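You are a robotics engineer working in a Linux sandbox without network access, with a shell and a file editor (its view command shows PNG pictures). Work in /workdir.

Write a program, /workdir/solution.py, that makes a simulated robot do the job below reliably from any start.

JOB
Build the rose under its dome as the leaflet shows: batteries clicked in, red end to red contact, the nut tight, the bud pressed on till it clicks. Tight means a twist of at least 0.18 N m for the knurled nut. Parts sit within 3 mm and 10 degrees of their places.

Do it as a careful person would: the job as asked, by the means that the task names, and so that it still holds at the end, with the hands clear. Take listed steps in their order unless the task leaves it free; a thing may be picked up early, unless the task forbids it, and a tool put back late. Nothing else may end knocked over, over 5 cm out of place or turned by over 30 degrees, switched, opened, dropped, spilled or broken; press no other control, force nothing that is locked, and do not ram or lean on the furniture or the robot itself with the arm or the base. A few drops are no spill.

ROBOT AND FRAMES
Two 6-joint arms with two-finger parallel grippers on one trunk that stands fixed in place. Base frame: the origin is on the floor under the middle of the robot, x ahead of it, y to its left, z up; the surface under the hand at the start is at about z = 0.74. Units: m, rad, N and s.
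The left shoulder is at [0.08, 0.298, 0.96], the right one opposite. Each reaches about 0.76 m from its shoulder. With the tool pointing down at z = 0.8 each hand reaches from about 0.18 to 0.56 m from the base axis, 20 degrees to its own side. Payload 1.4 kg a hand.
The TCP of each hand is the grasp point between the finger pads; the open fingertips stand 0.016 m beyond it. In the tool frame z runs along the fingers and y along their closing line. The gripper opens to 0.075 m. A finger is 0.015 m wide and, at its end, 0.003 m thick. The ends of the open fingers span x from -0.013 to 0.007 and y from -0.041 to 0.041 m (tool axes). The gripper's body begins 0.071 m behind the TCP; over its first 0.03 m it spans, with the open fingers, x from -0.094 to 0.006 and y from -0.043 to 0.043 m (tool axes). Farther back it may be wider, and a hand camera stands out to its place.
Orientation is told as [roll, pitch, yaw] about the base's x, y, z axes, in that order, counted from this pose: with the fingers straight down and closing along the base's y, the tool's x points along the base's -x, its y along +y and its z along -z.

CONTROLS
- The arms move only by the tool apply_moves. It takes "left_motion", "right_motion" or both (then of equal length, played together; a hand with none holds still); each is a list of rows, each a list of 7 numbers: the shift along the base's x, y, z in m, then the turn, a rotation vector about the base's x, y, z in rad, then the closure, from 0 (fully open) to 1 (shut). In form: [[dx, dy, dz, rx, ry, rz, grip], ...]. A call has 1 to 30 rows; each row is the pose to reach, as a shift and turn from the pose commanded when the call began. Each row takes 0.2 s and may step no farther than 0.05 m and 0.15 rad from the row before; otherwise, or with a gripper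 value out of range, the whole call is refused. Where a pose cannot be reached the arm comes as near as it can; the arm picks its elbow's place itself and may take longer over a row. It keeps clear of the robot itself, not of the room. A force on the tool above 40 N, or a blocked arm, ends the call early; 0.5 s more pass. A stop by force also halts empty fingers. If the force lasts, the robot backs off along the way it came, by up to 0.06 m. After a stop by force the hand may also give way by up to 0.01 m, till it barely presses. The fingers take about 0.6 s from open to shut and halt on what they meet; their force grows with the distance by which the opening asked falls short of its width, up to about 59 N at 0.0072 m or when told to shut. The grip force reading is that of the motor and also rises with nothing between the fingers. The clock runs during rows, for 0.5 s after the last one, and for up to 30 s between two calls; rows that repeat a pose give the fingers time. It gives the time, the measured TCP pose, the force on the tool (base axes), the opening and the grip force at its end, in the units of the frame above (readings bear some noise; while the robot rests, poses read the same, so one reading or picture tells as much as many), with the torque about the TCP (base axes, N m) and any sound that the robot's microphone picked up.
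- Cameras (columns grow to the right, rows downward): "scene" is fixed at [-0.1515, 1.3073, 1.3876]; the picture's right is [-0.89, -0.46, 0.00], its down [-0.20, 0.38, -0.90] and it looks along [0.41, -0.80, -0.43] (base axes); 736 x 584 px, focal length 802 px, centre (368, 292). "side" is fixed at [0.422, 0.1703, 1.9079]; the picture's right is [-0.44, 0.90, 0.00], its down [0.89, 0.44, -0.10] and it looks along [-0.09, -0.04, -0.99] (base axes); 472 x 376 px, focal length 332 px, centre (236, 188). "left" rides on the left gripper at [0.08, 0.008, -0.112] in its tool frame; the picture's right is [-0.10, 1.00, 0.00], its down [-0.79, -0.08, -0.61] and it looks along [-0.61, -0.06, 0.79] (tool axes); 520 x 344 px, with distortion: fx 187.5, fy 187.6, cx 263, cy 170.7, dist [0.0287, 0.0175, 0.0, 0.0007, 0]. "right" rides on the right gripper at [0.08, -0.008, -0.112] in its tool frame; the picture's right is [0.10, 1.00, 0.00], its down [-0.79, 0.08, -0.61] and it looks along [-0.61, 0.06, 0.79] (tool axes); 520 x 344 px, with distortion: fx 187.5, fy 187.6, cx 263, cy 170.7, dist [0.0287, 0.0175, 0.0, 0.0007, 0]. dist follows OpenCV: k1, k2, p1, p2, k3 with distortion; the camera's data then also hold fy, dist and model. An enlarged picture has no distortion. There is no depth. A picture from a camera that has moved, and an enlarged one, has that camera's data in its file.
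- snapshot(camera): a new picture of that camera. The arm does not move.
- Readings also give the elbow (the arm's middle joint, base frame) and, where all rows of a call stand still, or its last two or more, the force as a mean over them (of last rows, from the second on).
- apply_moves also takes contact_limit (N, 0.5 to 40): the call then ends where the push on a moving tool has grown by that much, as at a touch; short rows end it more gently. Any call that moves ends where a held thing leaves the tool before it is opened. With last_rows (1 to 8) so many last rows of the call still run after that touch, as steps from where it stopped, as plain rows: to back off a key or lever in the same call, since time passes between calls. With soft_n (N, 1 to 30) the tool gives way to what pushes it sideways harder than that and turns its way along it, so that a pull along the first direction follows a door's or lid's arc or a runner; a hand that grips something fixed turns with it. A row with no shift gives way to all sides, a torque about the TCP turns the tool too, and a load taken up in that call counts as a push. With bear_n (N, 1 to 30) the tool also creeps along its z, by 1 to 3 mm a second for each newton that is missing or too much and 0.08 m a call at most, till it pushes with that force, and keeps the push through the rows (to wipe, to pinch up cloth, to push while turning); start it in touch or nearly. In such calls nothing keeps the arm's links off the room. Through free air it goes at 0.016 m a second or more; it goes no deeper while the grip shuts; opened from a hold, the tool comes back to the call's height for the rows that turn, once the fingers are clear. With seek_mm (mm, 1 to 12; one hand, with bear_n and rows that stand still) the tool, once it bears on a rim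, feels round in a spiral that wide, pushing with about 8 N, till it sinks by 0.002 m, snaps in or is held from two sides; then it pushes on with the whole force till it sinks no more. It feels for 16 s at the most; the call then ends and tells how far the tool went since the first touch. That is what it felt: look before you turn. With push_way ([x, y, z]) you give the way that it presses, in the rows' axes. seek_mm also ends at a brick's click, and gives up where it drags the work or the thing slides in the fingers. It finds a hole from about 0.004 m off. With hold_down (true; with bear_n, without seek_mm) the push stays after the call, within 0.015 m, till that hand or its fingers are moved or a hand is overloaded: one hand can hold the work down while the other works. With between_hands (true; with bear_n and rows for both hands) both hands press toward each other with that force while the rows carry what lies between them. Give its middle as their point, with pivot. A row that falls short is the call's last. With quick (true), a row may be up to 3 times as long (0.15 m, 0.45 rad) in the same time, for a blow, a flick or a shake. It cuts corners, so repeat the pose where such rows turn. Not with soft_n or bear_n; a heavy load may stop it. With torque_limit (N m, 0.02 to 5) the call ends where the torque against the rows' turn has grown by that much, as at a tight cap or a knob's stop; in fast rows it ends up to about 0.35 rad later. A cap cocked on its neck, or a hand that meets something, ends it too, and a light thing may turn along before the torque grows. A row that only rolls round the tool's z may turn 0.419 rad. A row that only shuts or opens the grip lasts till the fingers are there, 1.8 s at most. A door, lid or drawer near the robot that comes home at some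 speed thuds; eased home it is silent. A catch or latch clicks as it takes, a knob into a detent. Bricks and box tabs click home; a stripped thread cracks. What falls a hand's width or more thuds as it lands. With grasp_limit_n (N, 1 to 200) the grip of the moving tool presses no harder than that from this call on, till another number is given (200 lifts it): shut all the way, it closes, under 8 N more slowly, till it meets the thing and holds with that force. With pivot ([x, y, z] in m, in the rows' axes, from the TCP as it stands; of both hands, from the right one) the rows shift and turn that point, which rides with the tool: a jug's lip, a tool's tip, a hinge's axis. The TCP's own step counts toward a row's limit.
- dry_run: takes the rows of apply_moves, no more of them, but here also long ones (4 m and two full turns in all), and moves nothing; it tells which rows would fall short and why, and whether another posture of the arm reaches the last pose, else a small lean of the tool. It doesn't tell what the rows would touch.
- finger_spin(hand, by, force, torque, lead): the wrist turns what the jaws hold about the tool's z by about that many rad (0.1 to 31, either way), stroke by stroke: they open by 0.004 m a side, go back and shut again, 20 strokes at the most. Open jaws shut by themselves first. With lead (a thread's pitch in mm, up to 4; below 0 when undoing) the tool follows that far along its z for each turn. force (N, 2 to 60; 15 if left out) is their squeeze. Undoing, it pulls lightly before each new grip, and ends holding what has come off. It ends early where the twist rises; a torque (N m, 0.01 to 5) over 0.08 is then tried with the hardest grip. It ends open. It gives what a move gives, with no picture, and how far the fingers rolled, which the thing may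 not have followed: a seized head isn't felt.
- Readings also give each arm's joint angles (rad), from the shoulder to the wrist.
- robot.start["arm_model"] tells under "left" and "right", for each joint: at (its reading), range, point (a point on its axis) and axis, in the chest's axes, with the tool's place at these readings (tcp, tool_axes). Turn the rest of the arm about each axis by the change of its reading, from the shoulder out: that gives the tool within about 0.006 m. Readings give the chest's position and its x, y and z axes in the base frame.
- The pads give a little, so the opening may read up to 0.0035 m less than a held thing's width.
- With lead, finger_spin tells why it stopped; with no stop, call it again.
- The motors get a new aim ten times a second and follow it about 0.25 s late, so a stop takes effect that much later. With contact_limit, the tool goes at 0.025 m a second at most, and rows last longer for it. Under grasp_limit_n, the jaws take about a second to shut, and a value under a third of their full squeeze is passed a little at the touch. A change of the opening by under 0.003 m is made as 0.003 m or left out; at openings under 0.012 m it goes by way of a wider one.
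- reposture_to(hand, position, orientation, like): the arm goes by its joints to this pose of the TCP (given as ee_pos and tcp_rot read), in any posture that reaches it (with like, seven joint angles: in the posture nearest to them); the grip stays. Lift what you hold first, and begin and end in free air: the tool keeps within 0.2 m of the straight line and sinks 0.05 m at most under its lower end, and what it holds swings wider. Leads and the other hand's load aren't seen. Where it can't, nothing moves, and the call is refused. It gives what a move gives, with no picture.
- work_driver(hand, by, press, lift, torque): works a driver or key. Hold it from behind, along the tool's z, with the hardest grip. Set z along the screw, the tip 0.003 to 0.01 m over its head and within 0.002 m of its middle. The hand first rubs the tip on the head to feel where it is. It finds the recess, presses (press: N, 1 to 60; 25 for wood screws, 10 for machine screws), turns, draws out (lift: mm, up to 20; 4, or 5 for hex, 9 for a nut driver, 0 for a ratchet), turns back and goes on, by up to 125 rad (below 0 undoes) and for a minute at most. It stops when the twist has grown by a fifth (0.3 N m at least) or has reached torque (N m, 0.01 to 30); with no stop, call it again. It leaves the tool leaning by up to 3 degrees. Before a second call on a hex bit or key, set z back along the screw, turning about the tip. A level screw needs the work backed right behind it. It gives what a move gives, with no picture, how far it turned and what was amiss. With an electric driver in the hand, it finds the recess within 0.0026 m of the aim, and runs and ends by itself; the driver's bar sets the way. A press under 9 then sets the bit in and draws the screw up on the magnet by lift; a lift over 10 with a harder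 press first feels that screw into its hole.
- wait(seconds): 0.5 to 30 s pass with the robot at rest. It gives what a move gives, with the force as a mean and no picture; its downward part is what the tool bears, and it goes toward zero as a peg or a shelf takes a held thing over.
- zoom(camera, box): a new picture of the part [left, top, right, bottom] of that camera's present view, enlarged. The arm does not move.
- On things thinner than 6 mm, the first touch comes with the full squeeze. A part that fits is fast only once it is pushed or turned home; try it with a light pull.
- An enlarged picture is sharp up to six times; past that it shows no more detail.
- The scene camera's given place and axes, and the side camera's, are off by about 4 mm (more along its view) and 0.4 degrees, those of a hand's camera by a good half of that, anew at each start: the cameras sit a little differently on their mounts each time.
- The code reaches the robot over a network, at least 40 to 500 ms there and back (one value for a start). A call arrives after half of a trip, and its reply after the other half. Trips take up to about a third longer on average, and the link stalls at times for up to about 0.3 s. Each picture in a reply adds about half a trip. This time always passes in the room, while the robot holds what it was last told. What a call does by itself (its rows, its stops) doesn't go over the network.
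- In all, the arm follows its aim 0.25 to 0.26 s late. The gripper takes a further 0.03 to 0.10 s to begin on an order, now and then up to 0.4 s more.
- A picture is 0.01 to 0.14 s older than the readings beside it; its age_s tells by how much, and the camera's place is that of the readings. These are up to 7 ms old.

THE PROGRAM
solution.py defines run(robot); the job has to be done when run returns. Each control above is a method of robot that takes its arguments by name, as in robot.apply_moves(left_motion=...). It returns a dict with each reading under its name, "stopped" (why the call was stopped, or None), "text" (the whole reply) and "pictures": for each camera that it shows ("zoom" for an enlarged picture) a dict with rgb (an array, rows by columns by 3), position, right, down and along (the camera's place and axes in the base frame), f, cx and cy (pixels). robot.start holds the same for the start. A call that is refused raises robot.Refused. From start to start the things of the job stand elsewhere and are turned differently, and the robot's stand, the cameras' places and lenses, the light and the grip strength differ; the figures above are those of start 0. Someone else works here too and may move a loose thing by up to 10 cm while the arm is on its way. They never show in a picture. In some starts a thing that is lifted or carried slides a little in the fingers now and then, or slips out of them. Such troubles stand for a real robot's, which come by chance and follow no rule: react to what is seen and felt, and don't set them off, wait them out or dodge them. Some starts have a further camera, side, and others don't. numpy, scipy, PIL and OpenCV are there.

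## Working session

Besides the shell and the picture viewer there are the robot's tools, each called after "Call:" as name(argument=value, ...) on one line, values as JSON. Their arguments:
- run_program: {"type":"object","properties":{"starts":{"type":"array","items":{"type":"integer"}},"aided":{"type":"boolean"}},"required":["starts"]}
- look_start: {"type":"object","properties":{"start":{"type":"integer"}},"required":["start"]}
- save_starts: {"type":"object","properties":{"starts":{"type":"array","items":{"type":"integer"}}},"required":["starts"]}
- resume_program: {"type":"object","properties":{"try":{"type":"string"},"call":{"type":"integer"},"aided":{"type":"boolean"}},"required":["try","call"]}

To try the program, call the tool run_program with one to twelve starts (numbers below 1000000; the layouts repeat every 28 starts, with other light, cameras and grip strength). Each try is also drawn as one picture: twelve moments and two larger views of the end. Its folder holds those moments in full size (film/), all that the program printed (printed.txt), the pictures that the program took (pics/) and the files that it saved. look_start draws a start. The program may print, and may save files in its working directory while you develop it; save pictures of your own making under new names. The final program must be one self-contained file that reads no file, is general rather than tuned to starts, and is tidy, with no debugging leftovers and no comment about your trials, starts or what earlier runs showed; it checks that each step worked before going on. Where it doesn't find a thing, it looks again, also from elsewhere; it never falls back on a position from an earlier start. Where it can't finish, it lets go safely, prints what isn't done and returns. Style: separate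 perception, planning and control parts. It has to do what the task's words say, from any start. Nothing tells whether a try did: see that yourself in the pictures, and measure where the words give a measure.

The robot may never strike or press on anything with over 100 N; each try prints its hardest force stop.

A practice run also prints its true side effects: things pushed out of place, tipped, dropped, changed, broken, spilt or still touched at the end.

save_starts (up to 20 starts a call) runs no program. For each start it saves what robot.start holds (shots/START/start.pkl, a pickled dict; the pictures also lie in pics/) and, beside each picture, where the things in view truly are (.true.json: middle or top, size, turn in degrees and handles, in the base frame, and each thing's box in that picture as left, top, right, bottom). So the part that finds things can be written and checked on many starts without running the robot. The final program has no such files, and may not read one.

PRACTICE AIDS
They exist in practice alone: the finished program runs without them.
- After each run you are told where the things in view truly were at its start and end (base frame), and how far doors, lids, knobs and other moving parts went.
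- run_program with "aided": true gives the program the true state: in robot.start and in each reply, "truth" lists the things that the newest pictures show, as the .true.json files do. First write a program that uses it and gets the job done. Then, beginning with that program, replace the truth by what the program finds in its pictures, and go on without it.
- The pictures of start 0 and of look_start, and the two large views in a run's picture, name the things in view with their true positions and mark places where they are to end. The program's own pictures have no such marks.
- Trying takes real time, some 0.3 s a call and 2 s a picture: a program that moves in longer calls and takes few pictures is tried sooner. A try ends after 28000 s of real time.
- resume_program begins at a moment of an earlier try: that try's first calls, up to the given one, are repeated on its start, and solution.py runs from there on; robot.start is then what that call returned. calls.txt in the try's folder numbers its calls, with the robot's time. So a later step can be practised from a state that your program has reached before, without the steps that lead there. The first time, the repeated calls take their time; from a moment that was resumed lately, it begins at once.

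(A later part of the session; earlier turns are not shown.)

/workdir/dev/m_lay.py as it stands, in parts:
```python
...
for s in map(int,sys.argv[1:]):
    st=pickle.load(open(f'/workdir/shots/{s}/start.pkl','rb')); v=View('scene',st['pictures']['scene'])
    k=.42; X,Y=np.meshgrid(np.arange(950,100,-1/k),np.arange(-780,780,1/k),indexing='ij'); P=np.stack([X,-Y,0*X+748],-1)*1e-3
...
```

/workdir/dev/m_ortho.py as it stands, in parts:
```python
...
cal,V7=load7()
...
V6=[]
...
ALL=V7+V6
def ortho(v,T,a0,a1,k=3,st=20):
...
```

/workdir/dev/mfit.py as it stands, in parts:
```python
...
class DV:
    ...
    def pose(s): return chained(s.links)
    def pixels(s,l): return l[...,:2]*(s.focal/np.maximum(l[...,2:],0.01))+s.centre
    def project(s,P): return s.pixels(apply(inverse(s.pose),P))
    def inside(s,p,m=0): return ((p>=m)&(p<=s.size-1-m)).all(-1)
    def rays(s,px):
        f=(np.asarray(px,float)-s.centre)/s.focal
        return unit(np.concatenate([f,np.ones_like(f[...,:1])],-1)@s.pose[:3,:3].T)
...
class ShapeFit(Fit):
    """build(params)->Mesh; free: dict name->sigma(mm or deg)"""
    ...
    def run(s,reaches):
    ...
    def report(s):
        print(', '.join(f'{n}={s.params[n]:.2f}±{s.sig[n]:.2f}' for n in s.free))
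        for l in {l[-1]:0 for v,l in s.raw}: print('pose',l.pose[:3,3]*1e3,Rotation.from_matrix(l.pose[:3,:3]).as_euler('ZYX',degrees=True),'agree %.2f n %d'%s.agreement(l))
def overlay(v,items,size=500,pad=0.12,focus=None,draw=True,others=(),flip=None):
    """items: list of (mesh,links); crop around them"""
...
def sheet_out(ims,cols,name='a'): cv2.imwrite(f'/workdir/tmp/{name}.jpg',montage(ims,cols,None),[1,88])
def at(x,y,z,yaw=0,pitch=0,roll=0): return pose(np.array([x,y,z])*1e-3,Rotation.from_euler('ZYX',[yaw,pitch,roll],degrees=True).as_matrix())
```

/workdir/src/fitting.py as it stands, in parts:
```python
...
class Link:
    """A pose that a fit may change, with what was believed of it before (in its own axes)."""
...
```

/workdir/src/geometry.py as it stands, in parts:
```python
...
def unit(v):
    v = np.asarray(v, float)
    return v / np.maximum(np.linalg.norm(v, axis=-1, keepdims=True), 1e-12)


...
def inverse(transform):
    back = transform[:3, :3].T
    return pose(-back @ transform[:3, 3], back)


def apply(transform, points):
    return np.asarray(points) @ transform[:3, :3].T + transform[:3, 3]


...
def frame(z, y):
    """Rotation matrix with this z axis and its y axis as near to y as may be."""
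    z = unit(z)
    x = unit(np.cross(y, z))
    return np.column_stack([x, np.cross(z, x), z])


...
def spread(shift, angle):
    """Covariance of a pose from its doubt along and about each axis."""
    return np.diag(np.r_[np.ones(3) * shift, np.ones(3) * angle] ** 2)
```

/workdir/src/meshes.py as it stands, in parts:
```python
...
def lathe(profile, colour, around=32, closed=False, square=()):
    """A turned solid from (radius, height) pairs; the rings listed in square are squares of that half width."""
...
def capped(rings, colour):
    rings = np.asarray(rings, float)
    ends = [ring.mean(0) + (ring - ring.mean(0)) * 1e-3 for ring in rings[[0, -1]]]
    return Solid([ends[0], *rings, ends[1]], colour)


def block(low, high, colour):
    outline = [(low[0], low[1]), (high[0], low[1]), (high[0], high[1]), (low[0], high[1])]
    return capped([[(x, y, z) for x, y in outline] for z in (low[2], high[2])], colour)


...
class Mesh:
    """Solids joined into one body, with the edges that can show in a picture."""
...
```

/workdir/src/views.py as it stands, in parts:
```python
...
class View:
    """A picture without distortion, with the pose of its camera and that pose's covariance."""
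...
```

View /workdir/tmp/a.jpg

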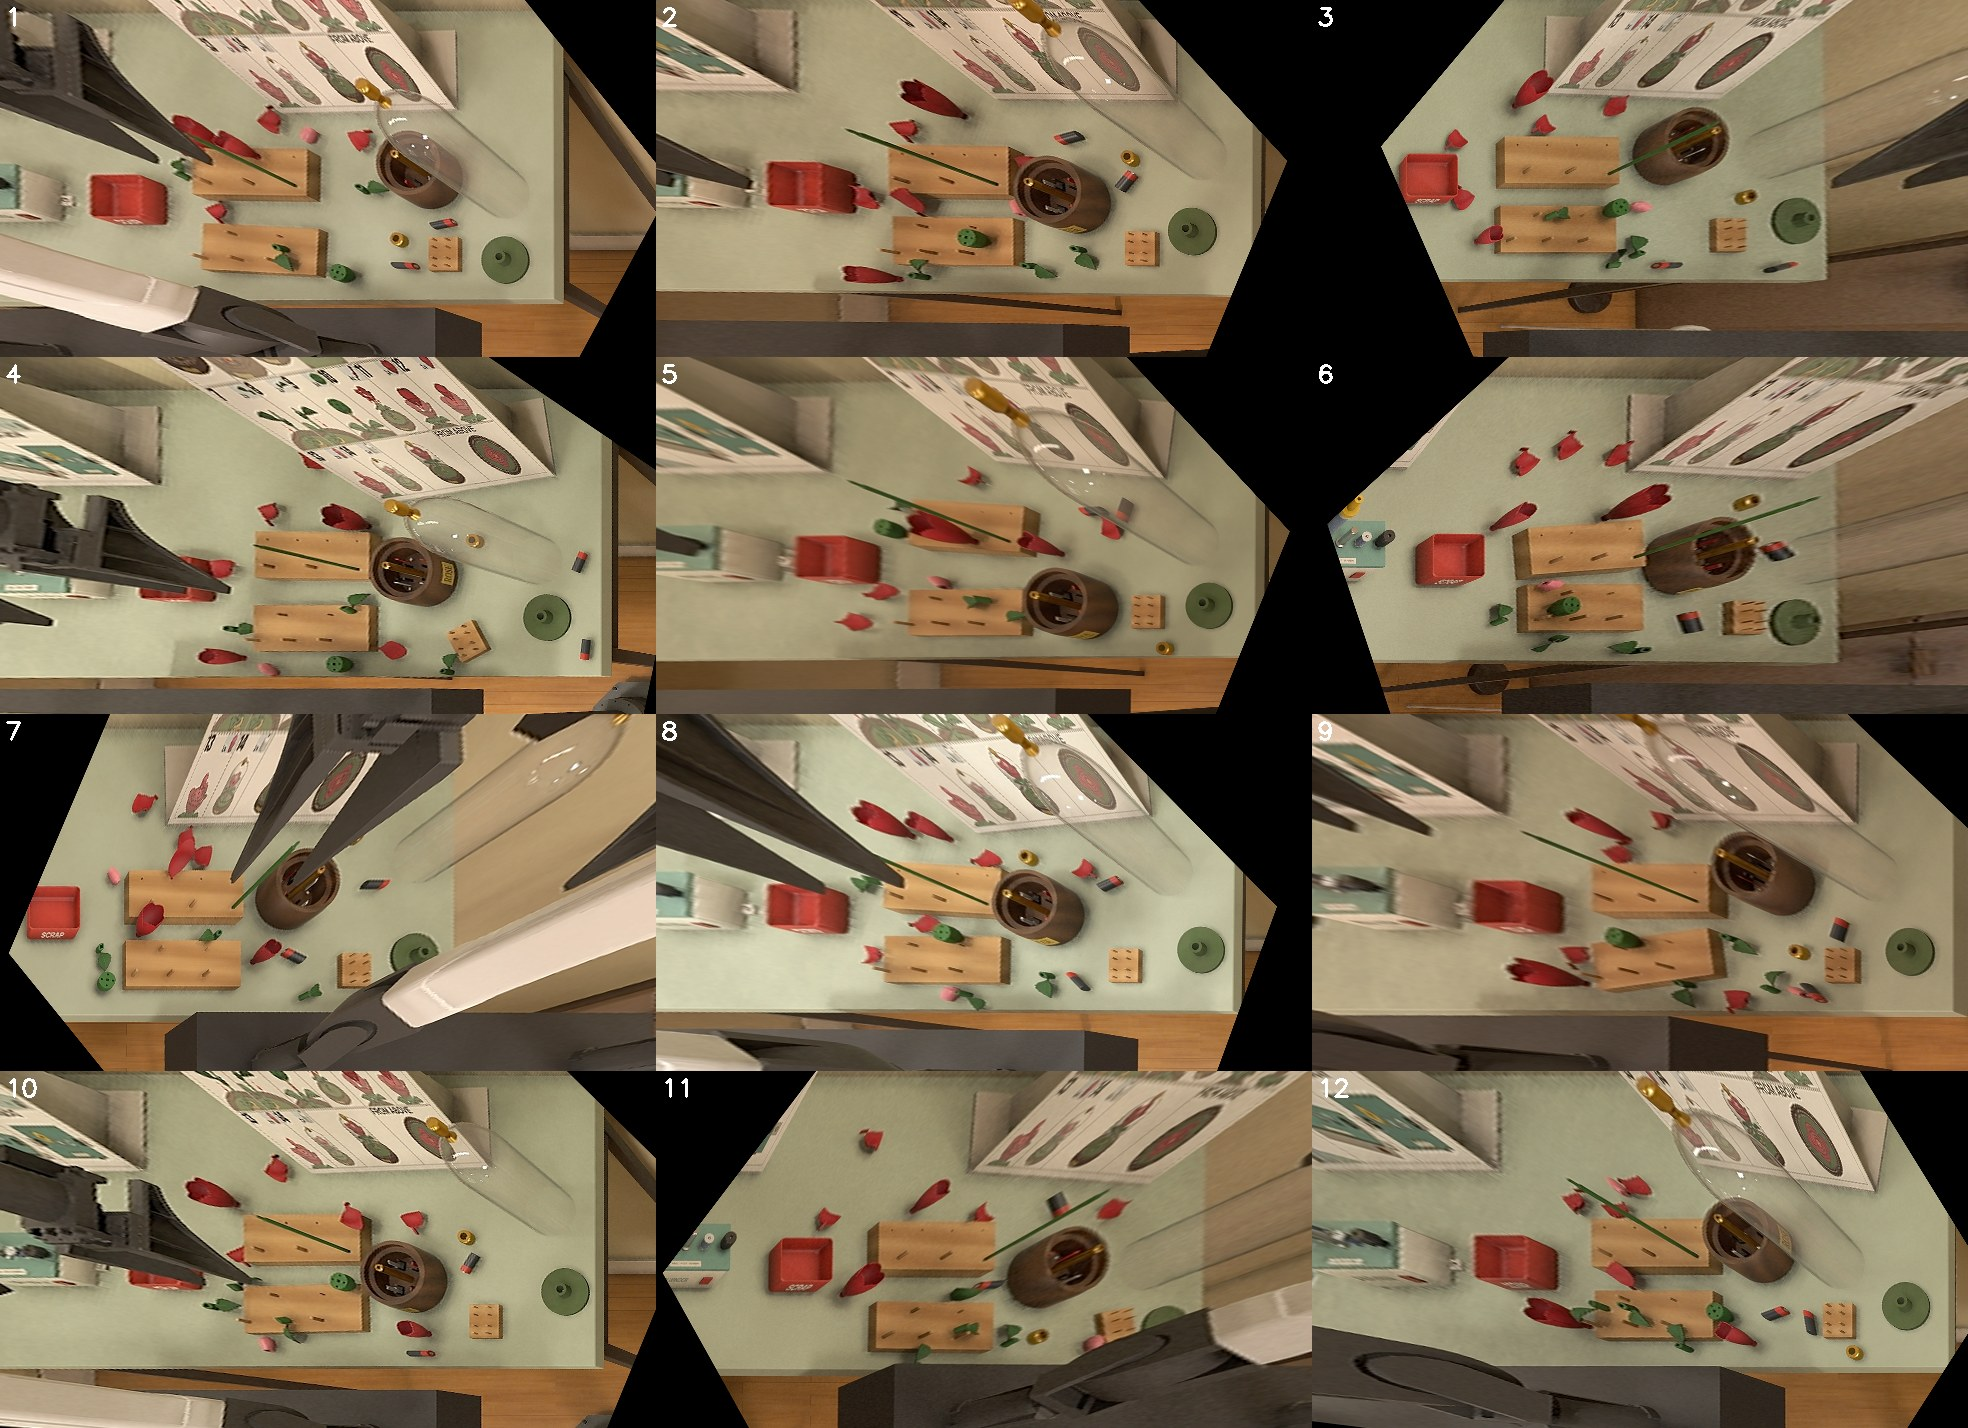

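```bash
cd /workdir/dev && export OMP_NUM_THREADS=1 && cat > m_boards.py <<'E'
from m_ortho import *
def peg(x,y,r,z0,z1,sq): return lathe([(0,z0-1),(r,z0-1),(r,z1),(0,z1)],WOOD,8,square=range(4) if sq else ()).at(at(x,y,0))
def far(p):
    g=type('o',(),p); return Mesh(block((-g.a,-g.b,0),(g.a,g.b,g.h),WOOD),peg(g.x1,g.y1,g.r,g.h,g.t,0),peg(g.x1,g.y2,g.r,g.h,g.t,0))
def near(p):
    g=type('o',(),p); return Mesh(block((-g.a,-g.b,0),(g.a,g.b,g.h),WOOD),*[peg(g.x1,y,g.r,g.h,g.t,1) for y in(g.y1,g.y2,g.y3)],peg(g.x4,g.y4,g.r,g.h,g.t4,1),peg(g.x4,g.y5,g.r5,g.h,g.t5,0))
def cradle(p):
    g=type('o',(),p); return Mesh(block((-g.a,-g.b,0),(g.a,g.b,g.h),WOOD),*[block((s*x-g.u,t*g.y-g.w,g.h-1),(s*x+g.u,t*g.y+g.w,g.t),WOOD) for s in(1,-1) for t in(1,-1) for x in(g.x1,g.x2)])
def tray(p):
    g=type('o',(),p); R=lambda a,b,z:[(-a,-b,z),(a,-b,z),(a,b,z),(-a,b,z)]
    return Mesh(capped([R(g.a,g.b,0),R(g.a,g.b,g.h),R(g.a-g.w,g.b-g.w,g.h),R(g.a-g.w,g.b-g.w,g.f)],RED))
ims=[]
for name,B,P,T in (('far',far,dict(a=55,b=135,h=16,x1=-32,y1=-11,y2=89,r=3,t=30),at(467,396,734,1.3)),('near',near,dict(a=55,b=135,h=12,x1=-28,y1=-45,y2=40,y3=125,r=2.7,t=26,x4=32,y4=55,t4=24,y5=-55,r5=2,t5=20),at(302,397,734,0)),
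    ('cradle',cradle,dict(a=40,b=35,h=12,u=1.5,w=3,y=16,x1=13,x2=31,t=24),at(294,-28,734,0)),('tray',tray,dict(a=50,b=64,h=28,w=3,f=3),None)):
    if T is None:
        v=[x for x in V6 if x.camera=='scene'][0]; print(v.size,v.zoom); sc=pickle.load(open('/workdir/shots/0/start.pkl','rb'))['pictures']['scene']
        from views import View; w=View('scene',sc); r=w.rays([176,478]); X=w.pose[:3,3]+r*(0.765-w.pose[2,3])/r[2]; print(X); T=at(X[0]*1e3-5,X[1]*1e3,734,0)
    m=B(P); c=apply(T,m.middle)
    vs=sorted([v for v in ALL if (apply(inverse(v.pose),c)[2]>0.1) and v.inside(v.project(c),30)],key=lambda v:-v.focal/np.linalg.norm(v.pose[:3,3]-c))
    vs=[v for v in vs if v.camera not in HANDS or v.zoom][:8]+[v for v in vs if v.camera in HANDS and not v.zoom and v.project(c)[1]<170][:10]
    L=[Link(T,spread(0.01,[0.005,0.005,0.1]))]; S=[(v,L) for v in vs]
    f=ShapeFit(B,P,{},S).run([.015,.01,.006,.004,.003]); f=ShapeFit(B,P,{k:(0.5 if k in('r','r5','u','w') else 4) for k in P},S).run([.005,.004,.003,.002,.002,.0015]); print(name); f.report()
    ims+=[overlay(v,[(f.mesh,L)],490,0.02) for v in vs[:2]+vs[8:10]]
sheet_out(ims,4)
pts=cal.points; hi=pts[(pts[:,2]>0.76)&(pts[:,0]>0.6)&(pts[:,0]<0.9)&(abs(pts[:,1])<0.4)]; print(len(hi))
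for it in range(5):
    c=hi.mean(0); n=np.linalg.svd(hi-c,full_matrices=False)[2][2]; d=(hi-c)@n; hi=hi[abs(d)<max(0.002,2*d.std())]
print(len(hi),c,n,hi.min(0),hi.max(0))
E
python m_boards.py
```

```text
far
a=55.13±0.07, b=134.94±0.16, h=16.08±0.06, x1=-30.29±0.12, y1=-10.13±0.16, y2=89.95±0.18, r=3.98±0.04, t=27.97±0.12
pose [470.6066 393.7338 732.364 ] [ 1.0767  0.2629 -0.1677] agree 0.78 n 3173
near
a=54.75±0.05, b=137.15±0.13, h=11.44±0.11, x1=-30.00±0.09, y1=-47.68±0.30, y2=37.39±0.23, y3=122.40±0.23, r=3.04±0.05, t=25.08±0.19, x4=30.29±0.14, y4=57.20±0.27, t4=20.41±0.29, y5=-52.57±0.49, r5=2.11±0.19, t5=17.21±0.51
pose [306.2289 395.4263 734.1221] [-0.2992  0.2316 -0.1131] agree 0.77 n 2479
cradle
a=39.74±0.05, b=34.78±0.06, h=7.36±0.09, u=1.37±0.04, w=2.85±0.07, y=16.04±0.07, x1=13.14±0.05, x2=30.97±0.05, t=14.72±0.11
pose [293.7124 -27.7843 735.1383] [-0.2946  0.2966 -0.2608] agree 0.82 n 1656
[736 584] False
[0.4148 0.7179 0.765 ]
tray
a=47.81±0.10, b=58.36±0.10, h=22.67±0.14, w=0.29±0.11, f=3.80±0.25
pose [424.4842 706.7116 733.6214] [-0.1331  0.1739  0.3736] agree 0.72 n 1238
459
412 [0.7278 0.1317 0.877 ] [ 0.8593  0.0812 -0.5049] [ 0.648  -0.0841  0.7616] [0.8128 0.3221 0.9944]
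```

View /workdir/tmp/a.jpg

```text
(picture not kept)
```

```bash
cd /workdir/dev && export OMP_NUM_THREADS=1 && cat > m_leaflet.py <<'E'
from m_ortho import *
from m_grip2 import V as V9
n=-unit([0.8593,0.0812,-0.5049]); R=frame(-n,[0,0,-1]); T=pose([0.7278,0.1317,0.877],R)
def bestl(P,k):
    out=[]
    for v in ALL+V9:
        l=apply(inverse(v.pose),P); px=v.pixels(l)
        if (v.inside(px,2)&(l[:,2]>0)).all(): out.append((v.focal/l[:,2].mean()*abs(unit(v.pose[:3,3]-P.mean(0))@n)**.5,v))
    return [v for s,v in sorted(out,key=lambda x:-x[0])[:k]]
ims=[]
for (a0,a1,k,c) in (((-240,240),(-170,180),2,1),((70,190),(50,150),8,3)):
    P=apply(T,np.array([[x*.8+np.mean(a0)*.2,y*.8+np.mean(a1)*.2,0] for x in a0 for y in a1])*1e-3)
    for v in bestl(P,c): ims.append(ortho(v,T,a0,a1,k,50 if k==2 else 500))
sheet_out(ims,2)
E
python m_leaflet.py; ls ../runs ../runs/00[1-5]*/pics | head -60
```

```text
../runs:
003_start0
004_start0
005_start0
006_start0
006_start28
007_start0
008_start0
009_start0
009_start1
009_start2
009_start4
009_start5
009_start6

../runs/003_start0/pics:
000_left.json
000_left.png
000_right.json
000_right.png
000_scene.json
000_scene.png
000_side.json
000_side.png
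001_zoom.json
001_zoom.png
002_zoom.json
002_zoom.png
003_zoom.json
003_zoom.png
004_zoom.json
004_zoom.png
005_zoom.json
005_zoom.png
006_zoom.json
006_zoom.png
007_zoom.json
007_zoom.png
008_zoom.json
008_zoom.png
009_zoom.json
009_zoom.png
010_zoom.json
010_zoom.png
011_zoom.json
011_zoom.png
012_zoom.json
012_zoom.png
013_zoom.json
013_zoom.png

../runs/004_start0/pics:
000_left.json
000_left.png
000_right.json
000_right.png
000_scene.json
000_scene.png
000_side.json
000_side.png
```

View /workdir/tmp/a.jpg

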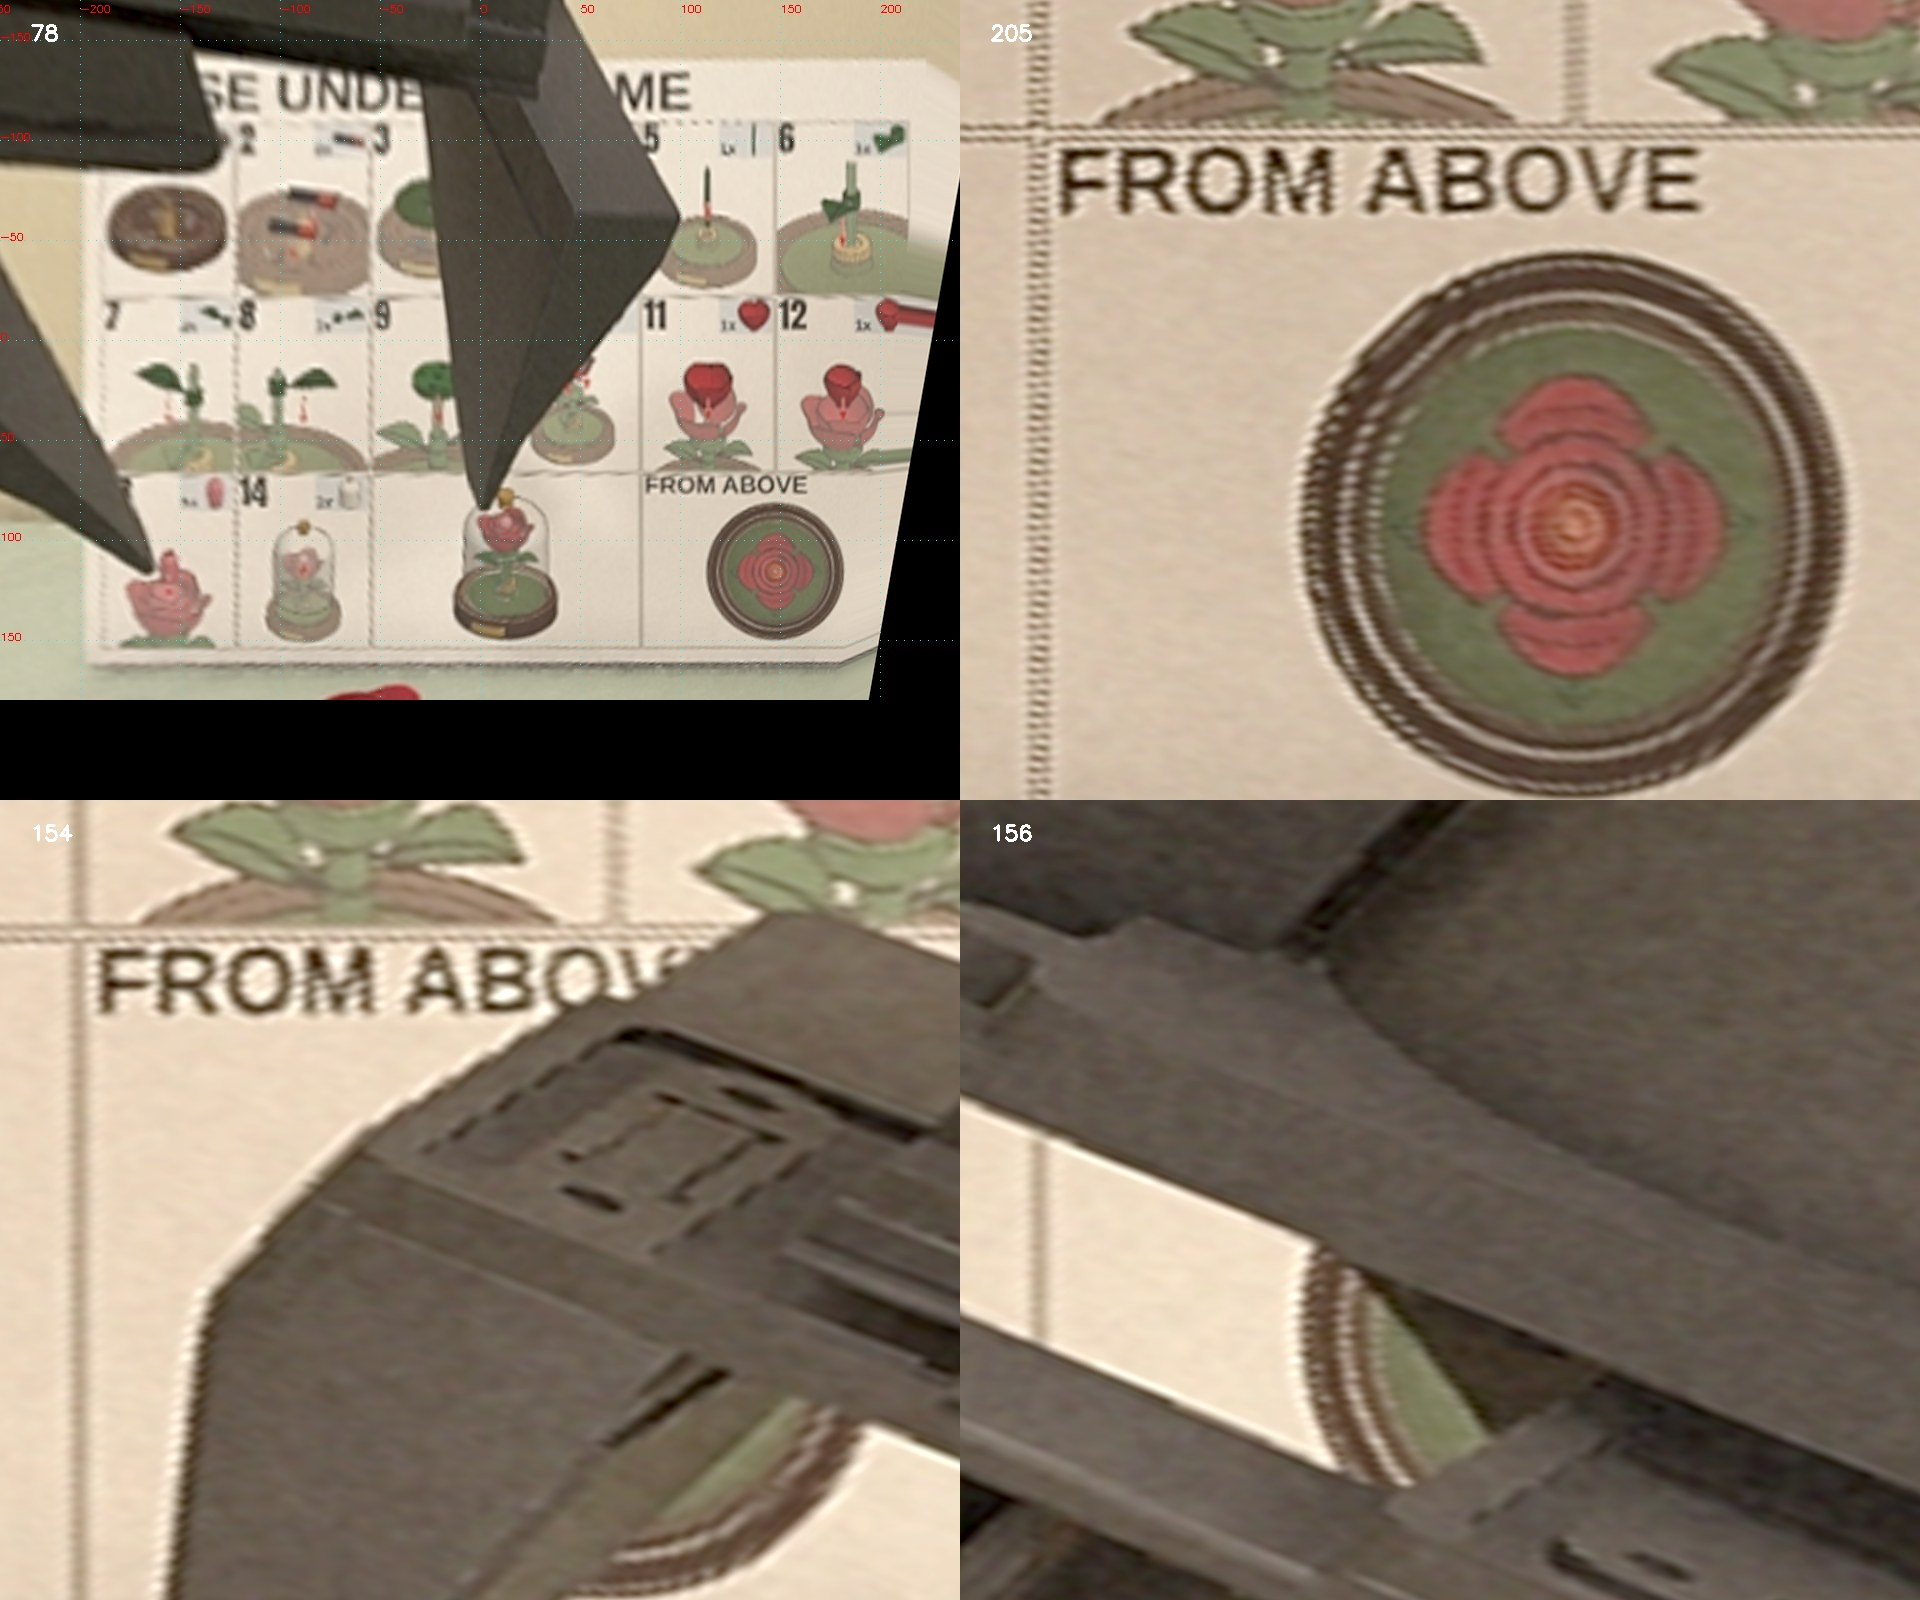

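```bash
cd /workdir/dev && cat m_base.py m_calyx.py m_rest.py m_dome.py m_bud.py; python - <<'E'
import json,glob
z=[]
for s in range(28):
    t=json.load(open(glob.glob(f'/workdir/shots/{s}/pics/*scene.true.json')[0]))
    th=t if isinstance(t,list) else t.get('things',t)
    if s==0: print(th[:2] if isinstance(th,list) else list(th.items())[:2])
    z.append([x['foot_top_z'][0] for x in th if 'base' in x['name']])
print(z)
E
```

```text
from mfit import *
cal,V=load7()
P=dict(R=76,z0=2,zr=37.5,zc=32,R2=73,r1=64,z1=31,r2=52,zf=11,rp=8,zp=54,sq=3.3,bx=29,cy=16,cw=2.9,ci=7.4,co=10.3,cz=22,cs=14.5,ky=26,kt=1.8,kw=3.9,kz=27,ch=1)
def build(p):
    g=type('o',(),p)
    S=[lathe([(0,g.z0),(g.R,g.z0),(g.R,g.zc),(g.R2,g.zr),(g.r1,g.zr),(g.r1,g.z1),(g.r2,g.z1),(g.r2,g.zf),(0,g.zf)],BROWN,64),
       lathe([(0,g.zf),(g.rp,g.zf),(g.rp,g.zp-g.ch),(g.rp-g.ch,g.zp),(g.sq,g.zp),(g.sq,g.zp-20),(0,g.zp-20)],[BRASS]*4+[BRASS]*2,32,square=(4,5))]
    for sy in (1,-1):
        y=sy*g.bx
        for sx in (1,-1):
            x=sx*g.cy
            S.append(block([x-g.cw,y-g.ci,g.zf],[x+g.cw,y+g.ci,g.cs],DARK))
            for k in (1,-1): S.append(block([x-g.cw,y+k*g.ci,g.zf],[x+g.cw,y+k*g.co,g.cz],DARK))
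            S.append(block([sx*g.ky,y-g.kw,g.zf],[sx*(g.ky+g.kt),y+g.kw,g.kz],RED if sx>0 else WHITE))
    return Mesh(*S)
L=[Link(at(428.4,106.2,733,-95.5,0,-1),spread(0.004,0.03))]
vs=[v for v in V if v.part=='base' and v.zoom and v.index!=128 and v.index!=15]
f=ShapeFit(build,P,{},[(v,L) for v in vs]).run([.003,.002]); f.report()
f=ShapeFit(build,P,{k:2 for k in P if k not in('zp',)},[(v,L) for v in vs]).run([.002,.002,.0015,.001,.001]); f.report()
f2=[overlay(v,[(f.mesh,L)],640,0.02) for v in (vs[3],vs[4],V[128])]
sheet_out(f2+[overlay(v,[(f.mesh,L)],640,0.02,focus=apply(L[0].pose,[[.02,.02,.05],[-.02,-.02,.05],[.02,-.02,.02]])) for v in (vs[2],vs[5],vs[6])],3)
from mfit import *
cal,V=load7()
P=dict(R=19.5,H=19,z3=11,r2=15,z2=6,r1=7,z1=1.5,r0=6.5,sq=3.3,hr=13,hs=2.3,hx=2.3)
def build(p):
    g=type('o',(),p)
    S=[lathe([(g.sq,0),(g.r0,0),(g.r1,g.z1),(g.r2,g.z2),(g.R,g.z3),(g.R,g.H),(g.sq,g.H)],GREEN,32,True,(0,6))]
    for k in range(4): S.append(block([g.hr-g.hx,-g.hs,g.H-1],[g.hr+g.hx,g.hs,g.H+0.02],GREEN).at(turn(UP,k*np.pi/2)))
    return Mesh(*S)
if __name__=='__main__':
    vs=[v for v in V if v.part=='calyx' and v.zoom]
    L=[Link(at(307,491,746,-114),spread(0.006,0.05))]
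    f=ShapeFit(build,P,{},[(v,L) for v in vs]).run([.008,.005,.003,.002]); f.report()
    f=ShapeFit(build,P,{k:2 for k in P if k!='H'},[(v,L) for v in vs]).run([.003,.002,.002,.0015,.001,.0007]); f.report()
    sheet_out([overlay(v,[(f.mesh,L)],490,0.05) for v in [vs[i] for i in (0,1,3,5)]],4,'b')
from mfit import *
cal,V=load7()
def blob(v,col,z):
    m=(colour_shares(cv2.GaussianBlur(v.rgb,(0,0),1),v.tint)[...,col]>0.5).astype(np.uint8); n,l,st,c=cv2.connectedComponentsWithStats(m); k=1+st[1:,4].argmax()
    r=v.rays(c[k]); o=v.pose[:3,3]; return (o+r*(z-o[2])/r[2])*1e3
ims=[]
def go(build,P,vs,T,cov,fixed=(),show=4,r0=(.008,.006,.004,.003),sig=2,pad=.08):
    L=[Link(T,cov)]; S=[(v,L) for v in vs]
    f=ShapeFit(build,P,{},S).run(r0); L[0].expected=L[0].pose
    f=ShapeFit(build,P,{k:sig for k in P if k not in fixed},S).run([.004,.003,.002,.0015,.001]); f=ShapeFit(build,f.params,{k:1 for k in P if k not in fixed},S).run([.001,.001,.0007]); f.report()
    ims.extend(overlay(v,[(f.mesh,L)],490,pad) for v in vs[:show]); return f
def cover(p):
    g=type('o',(),p); return Mesh(lathe([(g.b,0),(g.R,0),(g.R,g.t),(g.r1,g.t),(g.r2,g.H),(g.b,g.H)],GREEN,48,True))
c=blob(V[147],GREEN,0.738); print(c)
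go(cover,dict(b=8.6,R=56,t=4,r1=17,r2=15,H=14),[V[i] for i in(107,109,146,147,105)],at(c[0]-3,c[1]-4,734),spread(.008,[.01,.01,.001]),('H',))
def batt(p):
    g=type('o',(),p); return Mesh(lathe([(0,-25),(g.R-g.c,-25),(g.R,g.c-25),(g.R,g.zr),(g.R,g.ze-g.c),(g.R-g.c,g.ze),(g.rn,g.ze),(g.rn,g.zn),(0,g.zn)],[DARK]*3+[RED]*3+[WHITE]*2,24))
go(batt,dict(R=7,c=.4,zr=10,ze=24,rn=2.5,zn=25),[V[i] for i in(111,113,115,149)],at(499,-89,741,146,90),spread(.005,[.05,.05,.001]),sig=1)
def nut(p):
    g=type('o',(),p); return Mesh(lathe([(g.b,0),(g.R,0),(g.R,g.H-g.c),(g.R-g.c,g.H),(g.b,g.H)],BRASS,32,True))
c=blob(V[151],BRASS,0.742); print(c)
go(nut,dict(b=8,R=15,H=9,c=1),[V[i] for i in(113,157,127,151,161,117,119,121)],at(c[0],c[1],734),spread(.004,[.005,.005,.001]),sig=1)
def dome(p):
    g=type('o',(),p); a=np.linspace(0,np.pi/2,8)
    return Mesh(lathe([(g.R,0)]+[(g.R*np.cos(t),g.zc+(g.H-g.zc)*np.sin(t)) for t in a],GLASS,48),
      lathe([(0,g.k0),(g.f,g.k0),(g.f,g.k1),(g.n,g.k2),(g.n,g.k3),(g.K,g.k4),(g.K,g.k5),(g.K-g.kc,g.k6),(0,g.k6)],BRASS,24))
f=go(dome,dict(R=61,zc=130,H=182,k0=180,f=10,k1=182,n=5,k2=187,k3=190,K=12,k4=193,k5=204,kc=1.5,k6=206),[V[i] for i in(123,164,127,153,125,154)],at(504,-223,734),spread(.005,[.005,.005,.001]),show=2,sig=3)
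L=f.raw[0][1]; ims.extend(overlay(V[i],[(f.mesh,L)],490,.1,focus=apply(L[0].pose,[[.02,.02,.21],[-.02,-.02,.175]])) for i in(123,164))
sheet_out(ims,4)
from mfit import *
cal,V=load7()
def dome(p):
    g=type('o',(),p); a=np.linspace(0,np.pi/2,8)
    return Mesh(lathe([(g.R,0)]+[(g.R*np.cos(t),g.zc+(g.H-g.zc)*np.sin(t)) for t in a],GLASS,48),
      lathe([(0,g.k0),(g.f,g.k0),(g.n,g.k2),(g.n,g.k3),(g.K,g.k4),(g.K,g.k5),(g.K-g.kc,182),(0,182)],BRASS,24))
P=dict(R=61,zc=112,H=158,k0=157.5,f=10,n=6.5,k2=162,k3=167,K=11.5,k4=170,k5=180,kc=1.5)
L=[Link(at(502,-223,734),spread(.003,[.003,.003,.001]))]; S=[(V[i],L) for i in(123,164,127,153,125,154)]
f=ShapeFit(dome,P,{k:2 for k in P},S).run([.004,.003,.002,.0015,.001]); f=ShapeFit(dome,f.params,{k:1 for k in P},S).run([.001,.001,.0007]); f.report()
ims=[overlay(V[i],[(f.mesh,L)],400,.05) for i in (123,164,153)]+[overlay(V[i],[(f.mesh,L)],400,.1,focus=apply(L[0].pose,[[.02,.02,.185],[-.02,-.02,.15]])) for i in(123,164)]
# ortho mosaic of the bench from the side camera tiles
from calib_log import to_view
l6=pickle.load(open('/workdir/runs/006_start0/log.pkl','rb'))
X,Y=np.meshgrid(np.arange(.8,.1,-.0007),np.arange(.95,-.45,-.0007),indexing='ij'); out=np.zeros(X.shape+(3,),np.uint8)
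for e in l6:
    if e['cam']=='side':
        v=to_view(e,cal); px,_=v.project(np.stack([X,Y,0*X+.747],-1)); px=px.astype(np.float32); im=cv2.remap(v.rgb[:,:,::-1].copy(),px[...,0],px[...,1],cv2.INTER_LINEAR); m=v.inside(px); out[m]=im[m]
cv2.imwrite('/workdir/tmp/a.jpg',np.vstack([np.hstack(ims),out[:,:2000]]))
from mfit import *
from look import crops,V
vs=[v for v in V if v.part=='bud' and v.zoom]
P=dict(r0=6,r1=6.8,z1=6,r2=8.5,z2=14.5,z3=26,r5=4,H=35,b0=3.3,b1=2.6,zb=0.7)
def bud(p):
    g=type('o',(),p); return Mesh(lathe([(0,7),(g.b1,7),(g.b1,g.zb),(g.b0,0),(g.r0,0),(g.r1,g.z1),(g.r2,g.z2),(g.r2,g.z3),(g.r5,g.H),(0,g.H)],PINK,24))
L=[Link(at(573.8,285.6,741.3,78.35,87.49,159.4)@pose([0,0,-.001]),spread(0.002,[0.05,0.05,0.001]))]; S=[(v,L) for v in vs]
f=ShapeFit(bud,P,{k:1 for k in P},S).run([.002,.0015,.001,.001]); f=ShapeFit(bud,f.params,{k:1 for k in P},S).run([.001,.001,.0007,.0007]); f.report()
ims=[overlay(v,[(f.mesh,L)],390,0.15) for v in vs[:5]]
ims+=crops('cover',(335,-190,740),110,390)+crops('battery',(499,-88,741),35,390)+crops('nut',(572,-112,740),35,390)+crops('dome',(504,-222,830),110,390)
sheet_out(ims,5)
[{'name': 'dome base', 'centre': [0.435, 0.11, 0.767], 'size': [0.152, 0.152, 0.054], 'yaw': -95.0, 'tilt': 0, 'foot_top_z': [0.74, 0.794], 'box': [345, 270, 428, 322]}, {'name': 'battery cover', 'centre': [0.331, -0.187, 0.747], 'size': [0.112, 0.112, 0.014], 'yaw': 110.0, 'tilt': 0, 'foot_top_z': [0.74, 0.754], 'box': [466, 246, 521, 269]}]
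[[0.74], [0.74], [0.74], [0.74], [0.74], [0.74], [0.74], [0.74], [0.74], [0.74], [0.74], [0.74], [0.74], [0.74], [0.74], [0.74], [0.74], [0.74], [0.74], [0.74], [0.74], [0.74], [0.74], [0.74], [0.74], [0.74], [0.74], [0.74]]
```

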